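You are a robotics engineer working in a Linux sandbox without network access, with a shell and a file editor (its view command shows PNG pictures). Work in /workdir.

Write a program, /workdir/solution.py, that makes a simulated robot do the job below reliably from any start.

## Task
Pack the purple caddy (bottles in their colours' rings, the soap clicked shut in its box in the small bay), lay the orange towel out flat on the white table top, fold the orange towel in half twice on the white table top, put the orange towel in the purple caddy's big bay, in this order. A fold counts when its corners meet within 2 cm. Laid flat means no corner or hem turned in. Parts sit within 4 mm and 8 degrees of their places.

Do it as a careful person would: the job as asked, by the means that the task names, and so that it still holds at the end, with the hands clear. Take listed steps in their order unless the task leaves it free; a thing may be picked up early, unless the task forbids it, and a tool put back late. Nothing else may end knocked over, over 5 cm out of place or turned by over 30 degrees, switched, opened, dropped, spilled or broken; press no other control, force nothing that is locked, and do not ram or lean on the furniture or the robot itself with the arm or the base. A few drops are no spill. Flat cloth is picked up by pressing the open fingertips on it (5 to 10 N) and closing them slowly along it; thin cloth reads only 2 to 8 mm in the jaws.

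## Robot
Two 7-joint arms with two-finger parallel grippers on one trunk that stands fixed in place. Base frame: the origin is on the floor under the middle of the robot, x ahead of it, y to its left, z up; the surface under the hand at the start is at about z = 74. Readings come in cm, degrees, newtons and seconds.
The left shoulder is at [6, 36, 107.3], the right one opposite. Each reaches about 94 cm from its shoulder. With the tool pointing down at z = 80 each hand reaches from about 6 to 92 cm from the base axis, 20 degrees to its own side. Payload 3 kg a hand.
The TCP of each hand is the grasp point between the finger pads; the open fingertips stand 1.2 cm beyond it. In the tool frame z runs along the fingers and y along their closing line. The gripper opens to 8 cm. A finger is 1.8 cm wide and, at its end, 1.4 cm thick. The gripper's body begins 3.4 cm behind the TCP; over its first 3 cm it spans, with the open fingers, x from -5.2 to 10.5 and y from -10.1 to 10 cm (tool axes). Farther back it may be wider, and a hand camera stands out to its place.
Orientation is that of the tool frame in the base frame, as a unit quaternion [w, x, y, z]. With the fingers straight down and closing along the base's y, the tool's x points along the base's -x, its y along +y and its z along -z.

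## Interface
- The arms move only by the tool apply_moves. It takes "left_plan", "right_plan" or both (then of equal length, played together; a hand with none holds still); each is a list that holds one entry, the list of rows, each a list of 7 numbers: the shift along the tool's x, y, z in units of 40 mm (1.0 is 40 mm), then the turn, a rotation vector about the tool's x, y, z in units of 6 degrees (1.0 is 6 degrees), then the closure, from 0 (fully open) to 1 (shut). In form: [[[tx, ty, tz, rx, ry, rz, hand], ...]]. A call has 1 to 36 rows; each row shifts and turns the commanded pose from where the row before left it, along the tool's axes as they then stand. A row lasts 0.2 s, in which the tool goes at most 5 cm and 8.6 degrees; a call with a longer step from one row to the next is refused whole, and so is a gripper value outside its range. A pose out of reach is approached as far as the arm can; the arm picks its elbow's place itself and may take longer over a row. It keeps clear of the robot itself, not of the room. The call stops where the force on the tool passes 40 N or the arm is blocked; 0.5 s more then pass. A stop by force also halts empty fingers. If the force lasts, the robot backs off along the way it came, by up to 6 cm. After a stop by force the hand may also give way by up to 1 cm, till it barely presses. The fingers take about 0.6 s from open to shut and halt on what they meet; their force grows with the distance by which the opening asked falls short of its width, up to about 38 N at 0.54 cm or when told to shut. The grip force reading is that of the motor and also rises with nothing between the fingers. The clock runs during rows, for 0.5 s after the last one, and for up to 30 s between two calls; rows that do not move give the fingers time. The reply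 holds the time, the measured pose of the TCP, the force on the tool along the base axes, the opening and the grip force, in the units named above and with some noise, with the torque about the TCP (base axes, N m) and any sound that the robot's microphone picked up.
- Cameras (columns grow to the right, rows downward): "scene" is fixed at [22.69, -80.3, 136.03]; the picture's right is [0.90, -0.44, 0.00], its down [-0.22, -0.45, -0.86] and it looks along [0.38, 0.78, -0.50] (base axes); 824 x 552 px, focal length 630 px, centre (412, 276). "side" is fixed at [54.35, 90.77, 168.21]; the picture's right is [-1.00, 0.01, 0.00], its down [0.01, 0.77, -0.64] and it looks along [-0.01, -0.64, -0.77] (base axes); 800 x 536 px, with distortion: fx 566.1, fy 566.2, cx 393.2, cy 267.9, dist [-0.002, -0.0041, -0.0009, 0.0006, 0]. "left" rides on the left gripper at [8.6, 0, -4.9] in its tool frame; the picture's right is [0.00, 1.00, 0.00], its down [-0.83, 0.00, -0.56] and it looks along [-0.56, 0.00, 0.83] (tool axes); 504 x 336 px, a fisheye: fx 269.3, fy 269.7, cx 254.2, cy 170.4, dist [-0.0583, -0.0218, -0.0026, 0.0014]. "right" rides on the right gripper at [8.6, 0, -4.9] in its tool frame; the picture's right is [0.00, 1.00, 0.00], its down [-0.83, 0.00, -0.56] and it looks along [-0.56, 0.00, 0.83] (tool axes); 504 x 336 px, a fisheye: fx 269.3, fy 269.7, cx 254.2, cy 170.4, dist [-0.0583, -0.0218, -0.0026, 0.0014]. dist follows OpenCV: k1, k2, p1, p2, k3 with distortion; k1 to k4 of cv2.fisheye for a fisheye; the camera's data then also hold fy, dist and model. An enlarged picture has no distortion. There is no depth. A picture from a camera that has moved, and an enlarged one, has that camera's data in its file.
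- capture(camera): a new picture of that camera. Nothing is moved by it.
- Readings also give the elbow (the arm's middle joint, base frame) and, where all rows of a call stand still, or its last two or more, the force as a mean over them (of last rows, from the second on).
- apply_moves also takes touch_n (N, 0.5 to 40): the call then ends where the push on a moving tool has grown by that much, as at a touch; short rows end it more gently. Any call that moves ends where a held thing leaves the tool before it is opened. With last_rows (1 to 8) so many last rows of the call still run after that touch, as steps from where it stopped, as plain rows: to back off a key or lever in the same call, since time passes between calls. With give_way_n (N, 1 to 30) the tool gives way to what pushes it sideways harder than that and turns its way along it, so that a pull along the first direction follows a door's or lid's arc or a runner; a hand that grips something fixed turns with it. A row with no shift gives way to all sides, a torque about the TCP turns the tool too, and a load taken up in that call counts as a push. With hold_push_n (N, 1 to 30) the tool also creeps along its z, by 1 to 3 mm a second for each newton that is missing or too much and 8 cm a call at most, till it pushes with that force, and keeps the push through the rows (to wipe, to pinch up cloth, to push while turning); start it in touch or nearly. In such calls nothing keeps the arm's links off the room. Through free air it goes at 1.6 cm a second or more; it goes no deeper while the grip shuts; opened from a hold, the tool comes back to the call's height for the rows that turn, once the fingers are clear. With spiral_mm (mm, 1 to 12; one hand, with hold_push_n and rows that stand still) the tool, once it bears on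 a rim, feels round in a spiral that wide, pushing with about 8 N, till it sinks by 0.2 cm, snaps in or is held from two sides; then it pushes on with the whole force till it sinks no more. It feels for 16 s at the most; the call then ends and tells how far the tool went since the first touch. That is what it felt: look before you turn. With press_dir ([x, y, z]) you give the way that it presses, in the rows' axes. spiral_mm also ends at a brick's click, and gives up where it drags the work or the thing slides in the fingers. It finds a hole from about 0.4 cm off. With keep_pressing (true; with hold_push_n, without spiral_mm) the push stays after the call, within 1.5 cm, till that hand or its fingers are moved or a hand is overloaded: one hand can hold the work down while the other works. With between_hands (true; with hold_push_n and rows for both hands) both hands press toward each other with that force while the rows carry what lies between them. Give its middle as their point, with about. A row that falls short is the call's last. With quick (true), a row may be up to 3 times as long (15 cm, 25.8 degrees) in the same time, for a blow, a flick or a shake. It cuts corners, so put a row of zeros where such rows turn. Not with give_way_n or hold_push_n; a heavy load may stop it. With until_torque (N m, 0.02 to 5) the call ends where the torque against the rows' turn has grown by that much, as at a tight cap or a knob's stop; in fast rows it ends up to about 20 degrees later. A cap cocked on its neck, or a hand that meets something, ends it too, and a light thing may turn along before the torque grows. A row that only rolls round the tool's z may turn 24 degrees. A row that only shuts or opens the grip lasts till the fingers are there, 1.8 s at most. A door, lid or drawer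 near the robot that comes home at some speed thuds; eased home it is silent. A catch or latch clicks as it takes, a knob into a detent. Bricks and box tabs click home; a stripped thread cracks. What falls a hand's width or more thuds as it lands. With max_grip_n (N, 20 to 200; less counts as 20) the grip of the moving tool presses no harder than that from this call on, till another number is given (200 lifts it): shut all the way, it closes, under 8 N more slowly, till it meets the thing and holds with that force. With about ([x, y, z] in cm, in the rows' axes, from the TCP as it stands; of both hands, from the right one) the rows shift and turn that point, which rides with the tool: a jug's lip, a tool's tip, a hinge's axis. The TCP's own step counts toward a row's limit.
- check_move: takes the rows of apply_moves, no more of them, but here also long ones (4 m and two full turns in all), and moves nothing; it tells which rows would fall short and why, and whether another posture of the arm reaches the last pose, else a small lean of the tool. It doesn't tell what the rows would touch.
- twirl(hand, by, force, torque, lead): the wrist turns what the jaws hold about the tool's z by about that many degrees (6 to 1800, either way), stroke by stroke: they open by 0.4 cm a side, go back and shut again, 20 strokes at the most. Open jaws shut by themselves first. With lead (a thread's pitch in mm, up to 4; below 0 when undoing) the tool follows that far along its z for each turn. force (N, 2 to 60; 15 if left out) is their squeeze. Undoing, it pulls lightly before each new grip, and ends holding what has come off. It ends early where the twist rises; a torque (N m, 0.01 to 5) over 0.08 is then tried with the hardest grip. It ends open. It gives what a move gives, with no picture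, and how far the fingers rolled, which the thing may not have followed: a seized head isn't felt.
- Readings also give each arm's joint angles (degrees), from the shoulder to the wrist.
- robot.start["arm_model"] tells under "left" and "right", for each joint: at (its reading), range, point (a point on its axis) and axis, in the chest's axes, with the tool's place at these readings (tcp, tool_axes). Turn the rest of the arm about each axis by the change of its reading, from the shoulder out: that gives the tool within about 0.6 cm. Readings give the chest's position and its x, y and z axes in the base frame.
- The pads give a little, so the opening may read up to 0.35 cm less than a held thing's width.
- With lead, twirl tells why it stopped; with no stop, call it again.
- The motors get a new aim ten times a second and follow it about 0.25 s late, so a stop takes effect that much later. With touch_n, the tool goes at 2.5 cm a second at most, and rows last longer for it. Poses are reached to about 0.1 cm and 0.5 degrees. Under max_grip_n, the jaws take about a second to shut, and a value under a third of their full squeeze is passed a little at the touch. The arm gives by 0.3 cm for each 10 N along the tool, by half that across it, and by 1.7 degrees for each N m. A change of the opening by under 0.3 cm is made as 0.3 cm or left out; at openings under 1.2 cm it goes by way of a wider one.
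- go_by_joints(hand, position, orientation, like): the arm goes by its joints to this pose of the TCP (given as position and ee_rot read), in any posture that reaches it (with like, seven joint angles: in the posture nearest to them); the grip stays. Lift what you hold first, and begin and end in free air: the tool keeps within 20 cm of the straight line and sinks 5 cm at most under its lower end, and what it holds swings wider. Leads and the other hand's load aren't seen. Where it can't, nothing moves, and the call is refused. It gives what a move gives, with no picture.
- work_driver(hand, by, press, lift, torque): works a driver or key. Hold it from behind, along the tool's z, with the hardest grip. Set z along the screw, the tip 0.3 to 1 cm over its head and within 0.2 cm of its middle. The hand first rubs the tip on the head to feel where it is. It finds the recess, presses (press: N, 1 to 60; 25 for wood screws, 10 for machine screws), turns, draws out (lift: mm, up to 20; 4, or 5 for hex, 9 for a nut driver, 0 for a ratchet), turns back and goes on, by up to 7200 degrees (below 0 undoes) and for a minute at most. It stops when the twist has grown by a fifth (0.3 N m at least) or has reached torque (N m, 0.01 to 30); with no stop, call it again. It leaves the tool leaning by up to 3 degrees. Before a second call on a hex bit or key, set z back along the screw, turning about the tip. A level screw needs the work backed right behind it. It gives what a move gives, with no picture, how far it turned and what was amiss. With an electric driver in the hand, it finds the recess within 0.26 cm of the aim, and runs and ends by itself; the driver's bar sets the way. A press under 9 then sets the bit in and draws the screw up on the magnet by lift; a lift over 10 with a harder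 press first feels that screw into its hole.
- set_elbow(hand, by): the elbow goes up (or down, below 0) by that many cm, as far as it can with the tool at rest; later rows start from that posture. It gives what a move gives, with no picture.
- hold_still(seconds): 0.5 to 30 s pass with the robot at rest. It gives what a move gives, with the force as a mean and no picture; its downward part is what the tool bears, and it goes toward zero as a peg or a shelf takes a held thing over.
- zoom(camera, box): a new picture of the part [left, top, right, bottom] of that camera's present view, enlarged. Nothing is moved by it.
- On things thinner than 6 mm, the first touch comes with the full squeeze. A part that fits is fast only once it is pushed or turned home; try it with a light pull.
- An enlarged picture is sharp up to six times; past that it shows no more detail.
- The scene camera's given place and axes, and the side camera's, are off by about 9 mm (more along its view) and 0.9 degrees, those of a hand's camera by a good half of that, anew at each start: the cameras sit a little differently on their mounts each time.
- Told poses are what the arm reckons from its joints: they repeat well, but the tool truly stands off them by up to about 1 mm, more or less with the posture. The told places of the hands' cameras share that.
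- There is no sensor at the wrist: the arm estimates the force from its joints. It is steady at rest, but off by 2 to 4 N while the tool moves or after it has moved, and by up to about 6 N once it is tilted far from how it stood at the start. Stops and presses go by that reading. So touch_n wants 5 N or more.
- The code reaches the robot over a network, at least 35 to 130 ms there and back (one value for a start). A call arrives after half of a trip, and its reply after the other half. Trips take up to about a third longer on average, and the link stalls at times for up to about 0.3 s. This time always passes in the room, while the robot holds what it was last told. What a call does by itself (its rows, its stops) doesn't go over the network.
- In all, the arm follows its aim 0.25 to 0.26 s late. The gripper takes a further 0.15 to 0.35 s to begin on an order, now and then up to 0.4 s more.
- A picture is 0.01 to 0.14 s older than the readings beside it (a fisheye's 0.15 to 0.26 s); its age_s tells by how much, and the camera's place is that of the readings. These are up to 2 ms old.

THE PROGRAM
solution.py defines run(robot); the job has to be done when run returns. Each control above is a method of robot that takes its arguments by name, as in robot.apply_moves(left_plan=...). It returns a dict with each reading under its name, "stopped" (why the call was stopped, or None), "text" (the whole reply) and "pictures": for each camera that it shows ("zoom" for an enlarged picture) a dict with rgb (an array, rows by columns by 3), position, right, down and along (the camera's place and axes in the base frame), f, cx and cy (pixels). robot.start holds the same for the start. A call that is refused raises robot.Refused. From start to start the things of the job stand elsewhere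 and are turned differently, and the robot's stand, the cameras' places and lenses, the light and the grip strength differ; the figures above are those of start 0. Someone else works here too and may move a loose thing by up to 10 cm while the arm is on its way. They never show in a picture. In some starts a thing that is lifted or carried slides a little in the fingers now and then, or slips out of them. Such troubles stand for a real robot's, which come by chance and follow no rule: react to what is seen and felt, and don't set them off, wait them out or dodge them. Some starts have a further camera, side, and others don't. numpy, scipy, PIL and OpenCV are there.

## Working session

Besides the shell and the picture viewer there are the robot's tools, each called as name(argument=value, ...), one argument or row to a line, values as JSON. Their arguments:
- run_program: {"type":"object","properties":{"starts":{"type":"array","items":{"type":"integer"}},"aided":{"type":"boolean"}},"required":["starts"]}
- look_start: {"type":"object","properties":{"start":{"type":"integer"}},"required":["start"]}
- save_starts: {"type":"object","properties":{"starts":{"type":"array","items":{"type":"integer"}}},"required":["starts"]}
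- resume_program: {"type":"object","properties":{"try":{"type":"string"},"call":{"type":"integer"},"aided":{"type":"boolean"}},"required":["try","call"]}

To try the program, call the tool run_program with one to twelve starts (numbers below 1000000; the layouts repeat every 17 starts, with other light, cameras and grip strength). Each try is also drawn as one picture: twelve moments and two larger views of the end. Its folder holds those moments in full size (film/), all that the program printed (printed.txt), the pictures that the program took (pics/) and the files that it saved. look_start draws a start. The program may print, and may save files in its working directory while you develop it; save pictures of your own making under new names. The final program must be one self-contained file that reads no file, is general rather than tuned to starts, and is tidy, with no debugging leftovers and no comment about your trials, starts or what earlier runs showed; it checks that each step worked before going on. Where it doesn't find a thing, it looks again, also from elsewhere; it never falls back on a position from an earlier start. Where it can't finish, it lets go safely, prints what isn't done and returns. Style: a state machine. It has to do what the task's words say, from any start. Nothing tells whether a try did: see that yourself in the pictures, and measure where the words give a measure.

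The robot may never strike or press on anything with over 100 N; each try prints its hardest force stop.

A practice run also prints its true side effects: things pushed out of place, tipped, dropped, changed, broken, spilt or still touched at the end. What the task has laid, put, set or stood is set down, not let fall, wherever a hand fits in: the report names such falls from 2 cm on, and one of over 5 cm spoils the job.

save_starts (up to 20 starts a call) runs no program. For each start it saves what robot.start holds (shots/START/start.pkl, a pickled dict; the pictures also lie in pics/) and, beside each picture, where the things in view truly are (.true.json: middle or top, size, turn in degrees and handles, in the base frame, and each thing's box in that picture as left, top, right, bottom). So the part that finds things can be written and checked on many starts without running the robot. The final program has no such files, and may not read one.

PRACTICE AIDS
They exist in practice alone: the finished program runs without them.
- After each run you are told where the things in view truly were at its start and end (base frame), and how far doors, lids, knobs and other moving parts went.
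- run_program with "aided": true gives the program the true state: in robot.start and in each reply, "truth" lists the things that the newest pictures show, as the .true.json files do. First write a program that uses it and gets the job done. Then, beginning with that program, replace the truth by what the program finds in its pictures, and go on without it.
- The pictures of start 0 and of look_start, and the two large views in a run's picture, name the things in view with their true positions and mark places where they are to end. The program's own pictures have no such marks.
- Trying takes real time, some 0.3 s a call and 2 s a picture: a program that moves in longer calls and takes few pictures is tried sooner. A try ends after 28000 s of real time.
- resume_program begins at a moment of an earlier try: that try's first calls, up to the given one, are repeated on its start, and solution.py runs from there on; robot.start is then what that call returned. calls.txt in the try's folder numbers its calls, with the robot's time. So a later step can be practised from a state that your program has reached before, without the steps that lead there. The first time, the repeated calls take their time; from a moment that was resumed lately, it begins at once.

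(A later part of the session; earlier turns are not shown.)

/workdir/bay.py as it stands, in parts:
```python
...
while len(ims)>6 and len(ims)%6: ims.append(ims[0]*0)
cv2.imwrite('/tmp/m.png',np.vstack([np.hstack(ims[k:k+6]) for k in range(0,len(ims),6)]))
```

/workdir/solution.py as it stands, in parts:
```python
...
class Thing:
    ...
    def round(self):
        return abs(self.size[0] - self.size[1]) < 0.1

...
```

run_program(
  starts=[1036,1037,1038,1039,1040,1041,1042,1043,1044,1045,1046,1047],
)

```text
start 1036: the program ran to its end; ended at 2135 s after 1039 calls; force stops 0; side effects: none; picture: runs/143_start1036/film.png
truly, at the start (base frame, cm): soap box middle [52.9, 22.0, 75.8], turned 5.0 degrees; soap bar middle [67.2, 22.0, 75.7], turned 78.0 degrees; shampoo bottle middle [33.8, 31.6, 79.5], turned 27.0 degrees; rinse bottle middle [70.8, 32.1, 79.5], turned 55.0 degrees; soap box lid middle [41.2, 21.2, 75.3], turned -60.0 degrees; orange towel middle [47.7, -5.3, 76.5], its own corners [[39.4, 3.6, 75.8], [48.6, -4.2, 74.3], [58.6, -15.8, 74.3], [42.7, 1.5, 79.5]], 22% lying open; white table top top [63.5, -2.5, 74.0], turned -90.0 degrees; purple caddy's big bay top [56.4, -35.0, 74.5], turned -90.0 degrees; floor fan vanes middle [63.8, 66.9, 99.0], turned to 0.0 degrees (shut 0.0, open 180.0); bath caddy middle [53.0, -35.0, 76.9], turned -90.0 degrees
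truly, at the end (base frame, cm): soap box middle [36.5, -28.9, 76.3], turned 90.0 degrees; soap bar middle [36.2, -29.0, 77.4], turned -91.0 degrees; shampoo bottle middle [36.5, -36.8, 80.0], turned 7.0 degrees; rinse bottle middle [36.6, -43.1, 80.0], turned -51.0 degrees; soap box lid middle [36.5, -28.9, 78.9], turned 90.0 degrees; orange towel middle [56.8, -35.5, 75.7], its own corners [[68.5, -40.2, 75.3], [67.6, -40.8, 74.8], [67.9, -40.5, 76.5], [68.1, -41.0, 76.0]], 26% lying open; white table top top [63.5, -2.5, 74.0], turned -90.0 degrees; purple caddy's big bay top [56.4, -35.0, 74.5], turned -90.0 degrees; floor fan vanes middle [63.8, 66.9, 99.0], turned to 0.0 degrees (shut 0.0, open 180.0); bath caddy middle [53.0, -35.0, 76.9], turned -90.0 degrees
truly, parts that move: floor fan vanes turns from 0 (shut) to 180 (open) degrees: 0 at the start, 0 to 0 on the way, 0 at the end
PACK_SOAP: the left hand did not get to [55.8 22.3 82.6]: stopped in row 10 (left hand): the held thing left the tool; the commanded pose is now the measured one
REVIEW_TABLE: the jaws read 0.0 cm, not 2.5, round the soap
PUT_LID_ON: the left hand did not get to [55.8 22.4 82.6]: stopped in row 9 (left hand): the held thing left the tool; the commanded pose is now the measured one
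FOLD: the towel's corners do not meet
FOLD: the towel's corners do not meet
The job is done.

start 1037: the program ran to its end; ended at 949 s after 445 calls; force stops 0; side effects: none; picture: runs/143_start1037/film.png
truly, at the start (base frame, cm): soap box middle [48.9, 44.8, 75.8], turned 101.0 degrees; soap bar middle [59.1, 49.7, 75.7], turned 12.0 degrees; shampoo bottle middle [39.5, 53.9, 79.5], turned -143.0 degrees; rinse bottle middle [40.3, 32.2, 79.5], turned 154.0 degrees; soap box lid middle [60.2, 36.6, 75.3], turned 179.0 degrees; orange towel middle [62.9, 10.8, 76.5], its own corners [[58.4, 23.5, 75.6], [63.6, 11.7, 74.3], [70.8, -1.9, 74.3], [59.1, 18.1, 79.2]], 24% lying open; purple caddy's big bay top [61.4, -20.0, 74.5], turned -90.0 degrees; bath caddy middle [58.0, -20.0, 76.9], turned -90.0 degrees
truly, at the end (base frame, cm): soap box middle [41.6, -13.7, 76.3], turned 90.0 degrees; soap bar middle [41.6, -13.6, 77.4], turned -90.0 degrees; shampoo bottle middle [41.8, -21.7, 80.0], turned 39.0 degrees; rinse bottle middle [41.8, -27.9, 80.0], turned 101.0 degrees; soap box lid middle [41.6, -13.7, 78.9], turned 90.0 degrees; orange towel middle [61.7, -20.4, 75.7], its own corners [[72.8, -25.1, 76.5], [73.1, -25.7, 75.9], [73.1, -25.7, 75.3], [72.8, -25.8, 74.8]], 26% lying open; white table top top [68.5, 12.5, 74.0], turned -90.0 degrees; purple caddy's big bay top [61.5, -20.0, 74.5], turned -90.0 degrees; bath caddy middle [58.1, -19.9, 76.9], turned -90.0 degrees; floor fan vanes middle [68.8, 81.8, 99.0], turned to 0.0 degrees (shut 0.0, open 180.0)
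truly, parts that move: floor fan vanes turns from 0 (shut) to 180 (open) degrees: 0 at the start, 0 to 0 on the way, 0 at the end
The job is done.

start 1038: the program ran to its end; ended at 988 s after 500 calls; force stops 0; side effects: none; picture: runs/143_start1038/film.png
truly, at the start (base frame, cm): soap box middle [63.3, 25.2, 75.8], turned 122.0 degrees; soap bar middle [78.8, 27.1, 75.7], turned 25.0 degrees; shampoo bottle middle [42.2, 25.0, 79.5], turned 119.0 degrees; rinse bottle middle [53.7, 26.7, 79.5], turned -72.0 degrees; soap box lid middle [44.3, 13.5, 75.3], turned 47.0 degrees; orange towel middle [59.1, -8.5, 76.2], its own corners [[54.5, 3.9, 74.4], [60.7, -8.2, 74.3], [68.2, -21.4, 74.4], [54.5, -0.7, 77.3]], 26% lying open; white table top top [68.5, -7.5, 74.0], turned -90.0 degrees; purple caddy's big bay top [61.4, -40.0, 74.5], turned -90.0 degrees; bath caddy middle [58.0, -40.0, 76.9], turned -90.0 degrees; floor fan vanes middle [68.8, 61.9, 99.0], turned to 0.0 degrees (shut 0.0, open 180.0)
truly, at the end (base frame, cm): soap box middle [41.6, -33.7, 76.3], turned 90.0 degrees; soap bar middle [41.4, -33.4, 77.4], turned -90.0 degrees; shampoo bottle middle [41.4, -41.9, 80.0], turned 62.0 degrees; rinse bottle middle [41.4, -48.1, 80.0], turned -135.0 degrees; soap box lid middle [41.6, -33.7, 78.9], turned 89.0 degrees; orange towel middle [61.7, -40.3, 75.7], its own corners [[73.3, -45.8, 75.7], [72.9, -45.4, 76.6], [72.5, -45.1, 74.8], [73.6, -45.0, 75.4]], 27% lying open; white table top top [68.5, -7.5, 74.0], turned -90.0 degrees; purple caddy's big bay top [61.4, -40.0, 74.5], turned -90.0 degrees; floor fan vanes middle [68.8, 61.9, 99.0], turned to 0.0 degrees (shut 0.0, open 180.0); bath caddy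 middle [58.0, -40.0, 76.9], turned -90.0 degrees
truly, parts that move: floor fan vanes turns from 0 (shut) to 180 (open) degrees: 0 at the start, 0 to 0 on the way, 0 at the end
PACK_BOTTLE: the right hand did not get to [ 46.3 -46.8  92. ]: stopped in row 34 (right hand): the held thing left the tool; the commanded pose is now the measured one
PACK_SOAP: the left hand did not get to [64.9 22.7 83.6]: stopped in row 13 (left hand): the held thing left the tool; the commanded pose is now the measured one
SMOOTH: the towel is not where it was
The job is done.

start 1039: the program ran to its end; ended at 944 s after 456 calls; force stops 0; side effects: none; picture: runs/143_start1039/film.png
truly, at the start (base frame, cm): soap box middle [51.4, 34.9, 75.8], turned -12.0 degrees; soap bar middle [73.1, 25.6, 75.7], turned -133.0 degrees; shampoo bottle middle [43.6, 25.5, 79.5], turned 110.0 degrees; rinse bottle middle [31.4, 27.0, 79.5], turned 14.0 degrees; soap box lid middle [62.9, 23.7, 75.3], turned -96.0 degrees; orange towel middle [56.9, 0.7, 76.5], its own corners [[52.0, 12.7, 74.8], [57.7, 1.5, 74.3], [64.4, -11.9, 74.3], [52.9, 8.1, 78.4]], 23% lying open; white table top top [63.5, -2.5, 74.0], turned -90.0 degrees; purple caddy's big bay top [56.4, -35.0, 74.5], turned -90.0 degrees; bath caddy middle [53.0, -35.0, 76.9], turned -90.0 degrees; floor fan vanes middle [63.8, 66.8, 99.0], turned to 0.0 degrees (shut 0.0, open 180.0)
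truly, at the end (base frame, cm): soap box middle [36.6, -28.7, 76.3], turned -90.0 degrees; soap bar middle [36.7, -28.6, 77.4], turned -90.0 degrees; shampoo bottle middle [36.4, -36.9, 80.0], turned 104.0 degrees; rinse bottle middle [36.4, -43.2, 80.0], turned -85.0 degrees; soap box lid middle [36.6, -28.7, 78.9], turned -90.0 degrees; orange towel middle [57.1, -35.6, 75.9], its own corners [[67.4, -40.8, 75.8], [67.6, -40.7, 76.4], [66.4, -40.9, 75.0], [67.2, -40.6, 75.2]], 26% lying open; white table top top [63.5, -2.5, 74.0], turned -90.0 degrees; purple caddy's big bay top [56.3, -35.0, 74.5], turned -90.0 degrees; floor fan vanes middle [63.8, 66.8, 99.0], turned to 0.0 degrees (shut 0.0, open 180.0); bath caddy middle [52.9, -35.0, 76.9], turned -90.0 degrees
truly, parts that move: floor fan vanes turns from 0 (shut) to 180 (open) degrees: 0 at the start, 0 to 0 on the way, 0 at the end
PACK_BOTTLE: the right hand did not get to [ 35.4 -38.4  89.4]: stopped in row 25 (right hand): the held thing left the tool; the commanded pose is now the measured one
PACK_BOTTLE: the right hand did not get to [ 41.5 -36.9  89.4]: stopped in row 4 (right hand): the held thing left the tool; the commanded pose is now the measured one
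The job is done.

start 1040: the program ran to its end; ended at 1692 s after 798 calls; force stops 0; side effects: none; picture: runs/143_start1040/film.png
truly, at the start (base frame, cm): soap box middle [73.4, 23.1, 75.8], turned -35.0 degrees; soap bar middle [58.6, 8.7, 75.7], turned -72.0 degrees; shampoo bottle middle [54.7, 26.7, 79.5], turned -95.0 degrees; rinse bottle middle [56.0, 16.6, 79.5], turned 175.0 degrees; soap box lid middle [85.7, 10.8, 75.3], turned 31.0 degrees; orange towel middle [78.3, -13.0, 76.5], its own corners [[72.3, -1.7, 76.2], [79.3, -12.3, 74.3], [87.0, -24.9, 74.3], [73.7, -5.2, 78.3]], 23% lying open; white table top top [83.5, -12.5, 74.0], turned -90.0 degrees; purple caddy's big bay top [76.4, -45.0, 74.5], turned -90.0 degrees; floor fan vanes middle [83.8, 56.9, 99.0], turned to 0.0 degrees (shut 0.0, open 180.0)
truly, at the end (base frame, cm): soap box middle [56.5, -38.6, 76.3], turned 90.0 degrees; soap bar middle [56.5, -38.8, 77.4], turned 91.0 degrees; shampoo bottle middle [56.6, -46.8, 80.0], turned -161.0 degrees; rinse bottle middle [56.5, -53.1, 80.0], turned 106.0 degrees; soap box lid middle [56.5, -38.6, 79.0], turned -90.0 degrees; orange towel middle [77.1, -45.4, 75.8], its own corners [[89.6, -49.5, 74.8], [88.5, -50.8, 75.4], [88.2, -50.2, 76.0], [87.8, -50.5, 76.5]], 26% lying open; white table top top [83.5, -12.5, 74.0], turned -90.0 degrees; purple caddy's big bay top [76.4, -45.0, 74.5], turned -90.0 degrees; bath caddy middle [73.0, -45.0, 76.9], turned -90.0 degrees
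truly, parts that move: floor fan vanes turns from 0 (shut) to 180 (open) degrees: 0 at the start, 0 to 0 on the way, 0 at the end
The job is done.

start 1041: the program ran to its end; ended at 1198 s after 581 calls; force stops 0; side effects: none; picture: runs/143_start1041/film.png
truly, at the start (base frame, cm): soap box middle [52.9, 30.5, 75.8], turned -3.0 degrees; soap bar middle [49.6, 18.1, 75.7], turned 48.0 degrees; shampoo bottle middle [42.7, 28.8, 79.5], turned -7.0 degrees; rinse bottle middle [40.2, 13.9, 79.5], turned -143.0 degrees; soap box lid middle [69.7, 23.2, 75.3], turned 7.0 degrees; orange towel middle [60.4, -3.1, 76.7], its own corners [[58.3, 9.2, 74.8], [62.1, -1.6, 74.3], [66.6, -15.4, 74.4], [55.4, -2.2, 74.3]], 22% lying open; white table top top [68.5, -7.5, 74.0], turned -90.0 degrees; purple caddy's big bay top [61.4, -40.0, 74.5], turned -90.0 degrees; bath caddy middle [58.0, -40.0, 76.9], turned -90.0 degrees; floor fan vanes middle [68.8, 61.9, 99.0], turned to 0.0 degrees (shut 0.0, open 180.0)
truly, at the end (base frame, cm): soap box middle [41.5, -34.0, 76.3], turned -90.0 degrees; soap bar middle [41.5, -33.9, 77.4], turned 90.0 degrees; shampoo bottle middle [41.4, -41.9, 80.0], turned -69.0 degrees; rinse bottle middle [41.4, -48.1, 80.0], turned 147.0 degrees; soap box lid middle [41.5, -34.0, 78.9], turned -90.0 degrees; orange towel middle [61.8, -40.3, 75.7], its own corners [[73.8, -45.2, 74.8], [73.2, -45.6, 75.3], [73.0, -45.0, 75.9], [72.8, -45.4, 76.4]], 26% lying open; white table top top [68.5, -7.5, 74.0], turned -90.0 degrees; purple caddy's big bay top [61.4, -40.0, 74.5], turned -90.0 degrees; floor fan vanes middle [68.8, 61.9, 99.0], turned to 0.0 degrees (shut 0.0, open 180.0); bath caddy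 middle [58.0, -40.0, 76.9], turned -90.0 degrees
truly, parts that move: floor fan vanes turns from 0 (shut) to 180 (open) degrees: 0 at the start, 0 to 0 on the way, 0 at the end
The job is done.

start 1042: the program ran to its end; ended at 913 s after 445 calls; force stops 0; side effects: none; picture: runs/143_start1042/film.png
truly, at the start (base frame, cm): soap box middle [69.3, 21.7, 75.8], turned 90.0 degrees; soap bar middle [61.0, 14.1, 75.7], turned -91.0 degrees; shampoo bottle middle [41.7, 6.3, 79.5], turned -10.0 degrees; rinse bottle middle [38.8, 29.8, 79.5], turned -16.0 degrees; soap box lid middle [51.7, 22.7, 75.3], turned 36.0 degrees; orange towel middle [60.8, -7.5, 76.6], its own corners [[51.1, 0.4, 75.5], [61.6, -6.0, 74.3], [72.3, -17.5, 74.3], [54.9, -2.4, 78.8]], 21% lying open; white table top top [68.5, -7.5, 74.0], turned -90.0 degrees; purple caddy's big bay top [61.4, -40.0, 74.5], turned -90.0 degrees; bath caddy middle [58.0, -40.0, 76.9], turned -90.0 degrees
truly, at the end (base frame, cm): soap box middle [41.5, -34.0, 76.3], turned 90.0 degrees; soap bar middle [41.5, -33.9, 77.4], turned -90.0 degrees; shampoo bottle middle [41.5, -42.0, 80.0], turned -62.0 degrees; rinse bottle middle [41.5, -48.1, 80.0], turned -144.0 degrees; soap box lid middle [41.5, -34.0, 78.9], turned 90.0 degrees; orange towel middle [61.8, -40.5, 75.7], its own corners [[73.5, -45.5, 75.8], [72.9, -43.8, 76.6], [72.9, -45.2, 74.8], [74.3, -44.5, 74.9]], 26% lying open; white table top top [68.5, -7.5, 74.0], turned -90.0 degrees; purple caddy's big bay top [61.4, -40.0, 74.5], turned -90.0 degrees; floor fan vanes middle [68.8, 61.9, 99.0], turned to 0.0 degrees (shut 0.0, open 180.0); bath caddy middle [58.0, -40.0, 76.9], turned -90.0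 degrees
truly, parts that move: floor fan vanes turns from 0 (shut) to 180 (open) degrees: 0 at the start, 0 to 0 on the way, 0 at the end
The job is done.

start 1043: the program ran to its end; ended at 983 s after 494 calls; force stops 0; side effects: none; picture: runs/143_start1043/film.png
truly, at the start (base frame, cm): soap box middle [67.6, 23.7, 75.8], turned -76.0 degrees; soap bar middle [82.2, 33.5, 75.7], turned -1.0 degrees; shampoo bottle middle [75.3, 25.9, 79.5], turned 147.0 degrees; rinse bottle middle [52.7, 39.6, 79.5], turned -130.0 degrees; soap box lid middle [58.0, 23.7, 75.3], turned -180.0 degrees; orange towel middle [62.5, 0.9, 76.4], its own corners [[56.3, 12.2, 75.8], [63.2, 1.4, 74.3], [71.8, -10.8, 74.4], [57.4, 8.7, 78.6]], 24% lying open; white table top top [78.5, 2.5, 74.0], turned -90.0 degrees; purple caddy's big bay top [71.4, -30.0, 74.5], turned -90.0 degrees; bath caddy middle [68.0, -30.0, 76.9], turned -90.0 degrees
truly, at the end (base frame, cm): soap box middle [51.6, -24.0, 76.3], turned -89.0 degrees; soap bar middle [51.7, -23.9, 77.4], turned -89.0 degrees; shampoo bottle middle [51.6, -31.8, 80.0], turned 143.0 degrees; rinse bottle middle [51.6, -38.3, 80.0], turned 150.0 degrees; soap box lid middle [51.6, -24.0, 78.9], turned 91.0 degrees; orange towel middle [71.6, -30.5, 75.7], its own corners [[83.1, -35.5, 74.8], [83.6, -35.5, 75.4], [82.8, -35.8, 76.0], [82.6, -35.1, 76.5]], 26% lying open; white table top top [78.5, 2.5, 74.0], turned -90.0 degrees; purple caddy's big bay top [71.4, -30.0, 74.5], turned -90.0 degrees; bath caddy middle [68.0, -30.0, 76.9], turned -90.0 degrees
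truly, parts that move: floor fan vanes turns from 0 (shut) to 180 (open) degrees: 0 at the start, 0 to 0 on the way, 0 at the end
PACK_SOAP: the left hand did not get to [68.2 20.8 82.6]: stopped in row 10 (left hand): the held thing left the tool; the commanded pose is now the measured one
PACK_SOAP: the soap is not where it was
The job is done.

start 1044: the program ran to its end; ended at 829 s after 397 calls; force stops 0; side effects: none; picture: runs/143_start1044/film.png
truly, at the start (base frame, cm): soap box middle [57.4, 41.7, 75.8], turned 176.0 degrees; soap bar middle [45.6, 30.6, 75.7], turned 112.0 degrees; shampoo bottle middle [78.8, 31.9, 79.5], turned 22.0 degrees; rinse bottle middle [48.1, 41.6, 79.5], turned -152.0 degrees; soap box lid middle [66.5, 29.2, 75.3], turned -180.0 degrees; orange towel middle [64.8, 7.5, 76.5], its own corners [[63.0, 19.5, 75.7], [66.1, 8.2, 74.4], [68.5, -7.4, 74.4], [56.9, 11.0, 74.9]], 23% lying open; white table top top [73.5, 7.5, 74.0], turned -90.0 degrees; purple caddy's big bay top [66.4, -25.0, 74.5], turned -90.0 degrees; bath caddy middle [63.0, -25.0, 76.9], turned -90.0 degrees; floor fan vanes middle [73.8, 76.9, 99.0], turned to 0.0 degrees (shut 0.0, open 180.0)
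truly, at the end (base frame, cm): soap box middle [46.6, -18.8, 76.3], turned 90.0 degrees; soap bar middle [46.8, -18.8, 77.4], turned 90.0 degrees; shampoo bottle middle [46.5, -26.8, 80.0], turned -28.0 degrees; rinse bottle middle [46.7, -33.0, 80.0], turned 143.0 degrees; soap box lid middle [46.6, -18.8, 78.9], turned 90.0 degrees; orange towel middle [66.9, -25.1, 76.0], its own corners [[76.9, -30.4, 75.6], [77.4, -30.4, 76.4], [76.0, -30.2, 74.8], [76.9, -30.8, 75.0]], 25% lying open; white table top top [73.5, 7.5, 74.0], turned -90.0 degrees; purple caddy's big bay top [66.4, -25.0, 74.5], turned -90.0 degrees; bath caddy middle [63.0, -25.0, 76.9], turned -90.0 degrees
truly, parts that move: floor fan vanes turns from 0 (shut) to 180 (open) degrees: 0 at the start, 0 to 0 on the way, 0 at the end
The job is done.

start 1045: the program ran to its end; ended at 919 s after 437 calls; force stops 0; side effects: none; picture: runs/143_start1045/film.png
truly, at the start (base frame, cm): soap box middle [47.4, 31.8, 75.8], turned -178.0 degrees; soap bar middle [65.4, 31.4, 75.7], turned 62.0 degrees; shampoo bottle middle [41.7, 23.7, 79.5], turned -35.0 degrees; rinse bottle middle [74.3, 21.0, 79.5], turned -52.0 degrees; soap box lid middle [59.6, 20.2, 75.3], turned 133.0 degrees; orange towel middle [57.5, -3.5, 76.6], its own corners [[57.6, 10.0, 74.8], [58.8, -2.9, 74.3], [61.7, -17.4, 74.5], [50.7, -0.8, 74.3]], 23% lying open; white table top top [73.5, -2.5, 74.0], turned -90.0 degrees; purple caddy's big bay top [66.4, -35.0, 74.5], turned -90.0 degrees; bath caddy middle [63.0, -35.0, 76.9], turned -90.0 degrees
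truly, at the end (base frame, cm): soap box middle [46.7, -28.9, 76.3], turned 90.0 degrees; soap bar middle [46.8, -28.7, 77.4], turned 90.0 degrees; shampoo bottle middle [46.6, -36.8, 80.0], turned -98.0 degrees; rinse bottle middle [46.6, -43.1, 80.0], turned -128.0 degrees; soap box lid middle [46.7, -28.9, 78.9], turned 90.0 degrees; orange towel middle [67.5, -35.2, 75.7], its own corners [[78.4, -40.8, 75.8], [78.0, -41.6, 76.4], [78.0, -40.3, 74.8], [79.0, -40.2, 75.3]], 26% lying open; white table top top [73.5, -2.5, 74.0], turned -90.0 degrees; purple caddy's big bay top [66.4, -35.0, 74.5], turned -90.0 degrees; bath caddy middle [63.0, -35.0, 76.9], turned -90.0 degrees
truly, parts that move: floor fan vanes turns from 0 (shut) to 180 (open) degrees: 0 at the start, 0 to 0 on the way, 0 at the end
The job is done.

start 1046: the program ran to its end; ended at 838 s after 417 calls; force stops 0; side effects: none; picture: runs/143_start1046/film.png
truly, at the start (base frame, cm): soap box middle [54.0, 41.8, 75.8], turned 8.0 degrees; soap bar middle [71.9, 38.0, 75.7], turned -63.0 degrees; shampoo bottle middle [62.9, 40.0, 79.5], turned -51.0 degrees; rinse bottle middle [42.8, 39.5, 79.5], turned 130.0 degrees; soap box lid middle [52.5, 32.4, 75.3], turned -173.0 degrees; orange towel middle [63.8, 10.4, 76.4], its own corners [[56.8, 21.2, 75.2], [64.8, 10.9, 74.3], [73.7, -1.3, 74.3], [59.1, 17.3, 78.7]], 24% lying open; purple caddy's big bay top [61.4, -25.0, 74.5], turned -90.0 degrees; bath caddy middle [58.0, -25.0, 76.9], turned -90.0 degrees; floor fan vanes middle [68.8, 76.9, 99.0], turned to 0.0 degrees (shut 0.0, open 180.0)
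truly, at the end (base frame, cm): soap box middle [41.6, -18.8, 76.3], turned -90.0 degrees; soap bar middle [41.7, -18.7, 77.4], turned -90.0 degrees; shampoo bottle middle [41.8, -26.9, 80.0], turned -115.0 degrees; rinse bottle middle [41.8, -33.1, 80.0], turned 73.0 degrees; soap box lid middle [41.6, -18.8, 78.9], turned 90.0 degrees; orange towel middle [61.8, -25.9, 75.7], its own corners [[72.9, -30.2, 76.5], [73.2, -29.9, 75.9], [73.6, -30.6, 75.3], [73.3, -30.9, 74.8]], 27% lying open; white table top top [68.5, 7.5, 74.0], turned -90.0 degrees; purple caddy's big bay top [61.4, -25.0, 74.5], turned -90.0 degrees; bath caddy middle [58.0, -25.0, 76.9], turned -90.0 degrees; floor fan vanes middle [68.8, 76.9, 99.0], turned to 0.0 degrees (shut 0.0, open 180.0)
truly, parts that move: floor fan vanes turns from 0 (shut) to 180 (open) degrees: 0 at the start, 0 to 0 on the way, 0 at the end
The job is done.

start 1047: the program ran to its end; ended at 1663 s after 790 calls; force stops 0; side effects: none; picture: runs/143_start1047/film.png
truly, at the start (base frame, cm): soap box middle [36.3, 16.4, 75.8], turned 89.0 degrees; soap bar middle [48.9, 10.4, 75.7], turned -120.0 degrees; shampoo bottle middle [27.6, 19.6, 79.5], turned 165.0 degrees; rinse bottle middle [61.0, 9.2, 79.5], turned -73.0 degrees; soap box lid middle [33.1, 4.7, 75.3], turned -167.0 degrees; orange towel middle [50.8, -20.5, 76.6], its own corners [[43.9, -11.3, 74.8], [51.8, -19.5, 74.3], [60.9, -31.7, 74.3], [45.8, -13.0, 78.8]], 22% lying open; white table top top [58.5, -17.5, 74.0], turned -90.0 degrees; purple caddy's big bay top [51.4, -50.0, 74.5], turned -90.0 degrees; bath caddy middle [48.0, -50.0, 76.9], turned -90.0 degrees
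truly, at the end (base frame, cm): soap box middle [31.6, -43.8, 76.3], turned -90.0 degrees; soap bar middle [31.6, -43.5, 77.4], turned 91.0 degrees; shampoo bottle middle [31.7, -51.7, 80.0], turned 153.0 degrees; rinse bottle middle [31.4, -57.9, 80.0], turned -161.0 degrees; soap box lid middle [31.6, -43.8, 78.9], turned 90.0 degrees; orange towel middle [52.4, -50.1, 75.7], its own corners [[62.8, -55.9, 74.8], [63.7, -55.5, 75.2], [62.9, -55.6, 76.0], [62.5, -56.6, 76.8]], 25% lying open; white table top top [58.5, -17.5, 74.0], turned -90.0 degrees; purple caddy's big bay top [51.4, -49.9, 74.5], turned -90.0 degrees; floor fan vanes middle [58.8, 51.9, 99.0], turned to 0.0 degrees (shut 0.0, open 180.0); bath caddy middle [48.0, -49.9, 76.9], turned -90.0 degrees
truly, parts that move: floor fan vanes turns from 0 (shut) to 180 (open) degrees: 0 at the start, 0 to 0 on the way, 0 at the end
STOW: a layer of the towel has shifted in the grip
The job is done.
```

```bash
cd /workdir; cp solution.py dev/final_143.py; cp -r dev dev_v11; cat > /tmp/e3.txt <<'E'
1036 [[68.5, -40.2, 75.3], [67.6, -40.8, 74.8], [67.9, -40.5, 76.5], [68.1, -41.0, 76.0]]
1037 [[72.8, -25.1, 76.5], [73.1, -25.7, 75.9], [73.1, -25.7, 75.3], [72.8, -25.8, 74.8]]
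1038 [[73.3, -45.8, 75.7], [72.9, -45.4, 76.6], [72.5, -45.1, 74.8], [73.6, -45.0, 75.4]]
1039 [[67.4, -40.8, 75.8], [67.6, -40.7, 76.4], [66.4, -40.9, 75.0], [67.2, -40.6, 75.2]]
1040 [[89.6, -49.5, 74.8], [88.5, -50.8, 75.4], [88.2, -50.2, 76.0], [87.8, -50.5, 76.5]]
1041 [[73.8, -45.2, 74.8], [73.2, -45.6, 75.3], [73.0, -45.0, 75.9], [72.8, -45.4, 76.4]]
1042 [[73.5, -45.5, 75.8], [72.9, -43.8, 76.6], [72.9, -45.2, 74.8], [74.3, -44.5, 74.9]]
1043 [[83.1, -35.5, 74.8], [83.6, -35.5, 75.4], [82.8, -35.8, 76.0], [82.6, -35.1, 76.5]]
1044 [[76.9, -30.4, 75.6], [77.4, -30.4, 76.4], [76.0, -30.2, 74.8], [76.9, -30.8, 75.0]]
1045 [[78.4, -40.8, 75.8], [78.0, -41.6, 76.4], [78.0, -40.3, 74.8], [79.0, -40.2, 75.3]]
1046 [[72.9, -30.2, 76.5], [73.2, -29.9, 75.9], [73.6, -30.6, 75.3], [73.3, -30.9, 74.8]]
1047 [[62.8, -55.9, 74.8], [63.7, -55.5, 75.2], [62.9, -55.6, 76.0], [62.5, -56.6, 76.8]]
E
python3 endsp.py /tmp/e3.txt
python3 - <<'E'
import numpy as np
D={1036:((53,-35),(36.5,-28.9),(36.2,-29.0),(36.5,-36.8),(36.6,-43.1)),
1037:((58.1,-19.9),(41.6,-13.7),(41.6,-13.6),(41.8,-21.7),(41.8,-27.9)),
1038:((58,-40),(41.6,-33.7),(41.4,-33.4),(41.4,-41.9),(41.4,-48.1)),
1039:((52.9,-35),(36.6,-28.7),(36.7,-28.6),(36.4,-36.9),(36.4,-43.2)),
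1040:((73,-45),(56.5,-38.6),(56.5,-38.8),(56.6,-46.8),(56.5,-53.1)),
1041:((58,-40),(41.5,-34.0),(41.5,-33.9),(41.4,-41.9),(41.4,-48.1)),
1042:((58,-40),(41.5,-34.0),(41.5,-33.9),(41.5,-42.0),(41.5,-48.1)),
1043:((68,-30),(51.6,-24.0),(51.7,-23.9),(51.6,-31.8),(51.6,-38.3)),
1044:((63,-25),(46.6,-18.8),(46.8,-18.8),(46.5,-26.8),(46.7,-33.0)),
1045:((63,-35),(46.7,-28.9),(46.8,-28.7),(46.6,-36.8),(46.6,-43.1)),
1046:((58,-25),(41.6,-18.8),(41.7,-18.7),(41.8,-26.9),(41.8,-33.1)),
1047:((48,-49.9),(31.6,-43.8),(31.6,-43.5),(31.7,-51.7),(31.4,-57.9))}
for s,(c,b,so,g,r) in D.items():
    c,b,so,g,r=map(np.array,(c,b,so,g,r)); n=np.linalg.norm
    print(s,'box %.2f soap %.2f green %.2f red %.2f'%(n(b-c-[-16.4,6.25]),n(so-b),n(g-c-[-16.38,-1.87]),n(r-c-[-16.37,-8.02])),np.round(b-c-[-16.4,6.25],2),np.round(so-b,2))
E
python3 - <<'E'
import cv2,glob,numpy as np
ims=[]
for s in range(1036,1048):
    im=cv2.imread(f'/workdir/runs/143_start{s}/film.png'); h,w=im.shape[:2]
    cr=im[h*3//5:]
    cr=cv2.resize(cr,(960,300),interpolation=cv2.INTER_AREA)
    cv2.putText(cr,str(s),(5,22),0,0.8,(0,255,255),2); ims.append(cr)
cv2.imwrite('/tmp/m.png',np.vstack([np.hstack(ims[i:i+2]) for i in range(0,12,2)]))
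E
```

```text
1036 flat 1.08 3D 1.75  pairs 12 1.1 34 0.5 23 0.9 14 0.4 [[0.9, 0.6, 0.5], [0.5, -0.2, 1.2], [0.3, 0.3, 1.7]]
1037 flat 0.70 3D 1.84  pairs 12 0.3 34 0.7 23 0.0 14 0.7 [[0.3, 0.1, 0.5], [0.3, 0.1, 1.1], [0.0, 0.7, 1.7]]
1038 flat 1.10 3D 1.87  pairs 12 1.1 34 0.6 23 0.9 14 0.5 [[1.1, 0.1, 0.6], [0.8, -0.7, 0.9], [0.4, -0.3, 1.8]]
1039 flat 1.22 3D 1.85  pairs 12 0.9 34 0.2 23 0.3 14 1.2 [[0.8, 0.3, 0.2], [1.0, 0.1, 0.8], [1.2, 0.2, 1.4]]
1040 flat 2.06 3D 2.67  pairs 12 1.7 34 0.5 23 0.7 14 2.1 [[-1.1, -1.3, 0.6], [-1.4, -0.7, 1.2], [-1.8, -1.0, 1.7]]
1041 flat 1.02 3D 1.90  pairs 12 0.7 34 0.4 23 0.6 14 1.0 [[-0.6, -0.4, 0.5], [-0.8, 0.2, 1.1], [-1.0, -0.2, 1.6]]
1042 flat 1.80 3D 2.31  pairs 12 1.6 34 1.8 23 1.3 14 1.4 [[1.4, 0.7, 0.1], [0.6, -0.3, 1.0], [0.0, 1.4, 1.8]]
1043 flat 1.08 3D 1.82  pairs 12 0.5 34 0.7 23 0.9 14 0.6 [[0.5, 0.0, 0.6], [-0.3, -0.3, 1.2], [-0.5, 0.4, 1.7]]
1044 flat 1.41 3D 2.14  pairs 12 1.1 34 0.5 23 0.4 14 1.4 [[0.9, -0.6, 0.2], [0.9, -0.2, 0.8], [1.4, -0.2, 1.6]]
1045 flat 1.72 3D 2.06  pairs 12 1.0 34 0.9 23 0.8 14 1.3 [[1.0, 0.1, 0.5], [0.4, -0.5, 1.0], [0.0, -1.3, 1.6]]
1046 flat 1.00 3D 1.88  pairs 12 0.4 34 0.4 23 0.8 14 0.8 [[0.3, 0.3, 0.5], [-0.1, 1.0, 1.1], [-0.4, 0.7, 1.7]]
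1047 flat 1.63 3D 2.28  pairs 12 1.0 34 1.1 23 0.8 14 0.8 [[0.9, 0.4, 0.4], [0.1, 0.3, 1.2], [-0.3, -0.7, 2.0]]
1036 box 0.18 soap 0.32 green 0.14 red 0.09 [-0.1  -0.15] [-0.3 -0.1]
1037 box 0.11 soap 0.10 green 0.11 red 0.07 [-0.1  -0.05] [0.  0.1]
1038 box 0.05 soap 0.36 green 0.22 red 0.24 [0.   0.05] [-0.2  0.3]
1039 box 0.11 soap 0.14 green 0.12 red 0.22 [0.1  0.05] [0.1 0.1]
1040 box 0.18 soap 0.20 green 0.07 red 0.15 [-0.1   0.15] [ 0.  -0.2]
1041 box 0.27 soap 0.10 green 0.22 red 0.24 [-0.1  -0.25] [0.  0.1]
1042 box 0.27 soap 0.10 green 0.18 red 0.15 [-0.1  -0.25] [0.  0.1]
1043 box 0.25 soap 0.14 green 0.07 red 0.28 [ 0.   -0.25] [0.1 0.1]
1044 box 0.05 soap 0.20 green 0.14 red 0.07 [ 0.   -0.05] [0.2 0. ]
1045 box 0.18 soap 0.22 green 0.07 red 0.09 [ 0.1  -0.15] [0.1 0.2]
1046 box 0.05 soap 0.14 green 0.18 red 0.19 [ 0.   -0.05] [0.1 0.1]
1047 box 0.15 soap 0.30 green 0.11 red 0.23 [ 0.   -0.15] [0.  0.3]
```

View /tmp/m.png

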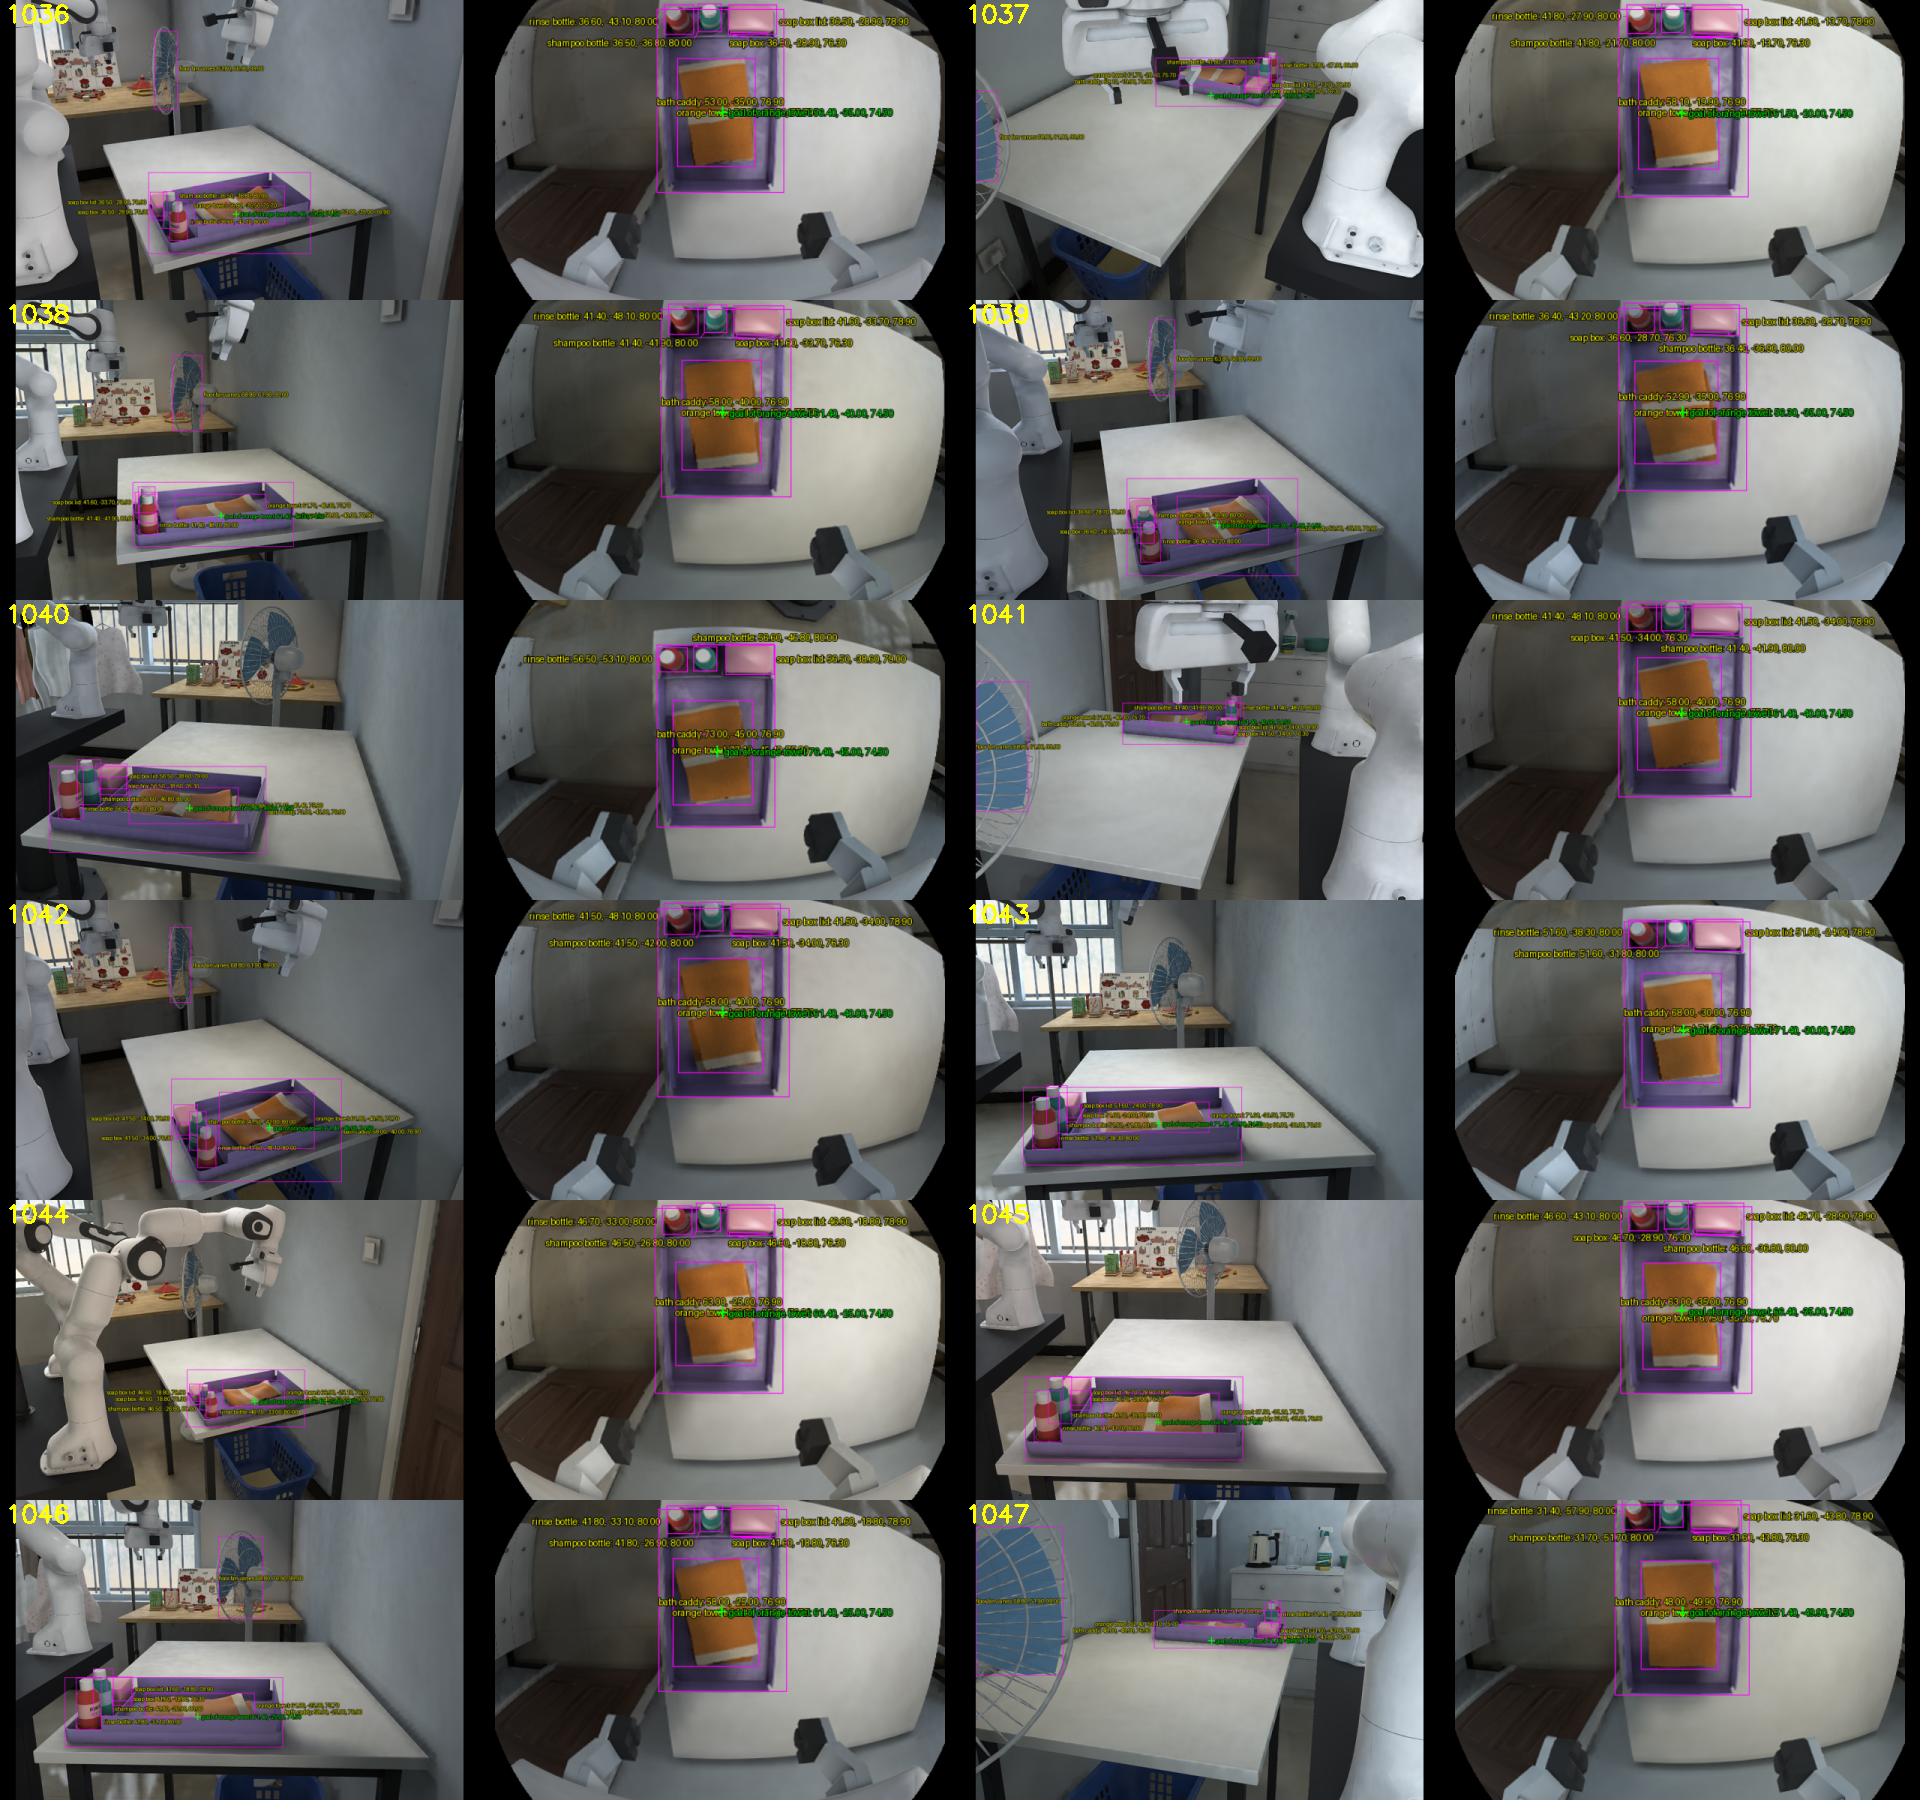

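```bash
cd /workdir && cmp solution.py dev/final_143.py && echo same && python3 -m py_compile solution.py && wc -l solution.py && grep -nE "DBG|open\(|truth|pickle|imwrite" solution.py | head
```

```text
same
2513 solution.py
1839:    def open(self, hands, opening=PINCH_OPENING, rows=4):
1853:        self.open(hands)
1869:        self.open(self.holding[:1], FULL_OPENING, 1)
1898:                self.open([hand])
1982:            fingers.open([hand])
2160:        self.fingers.open(hands, 4.0, 1)
```

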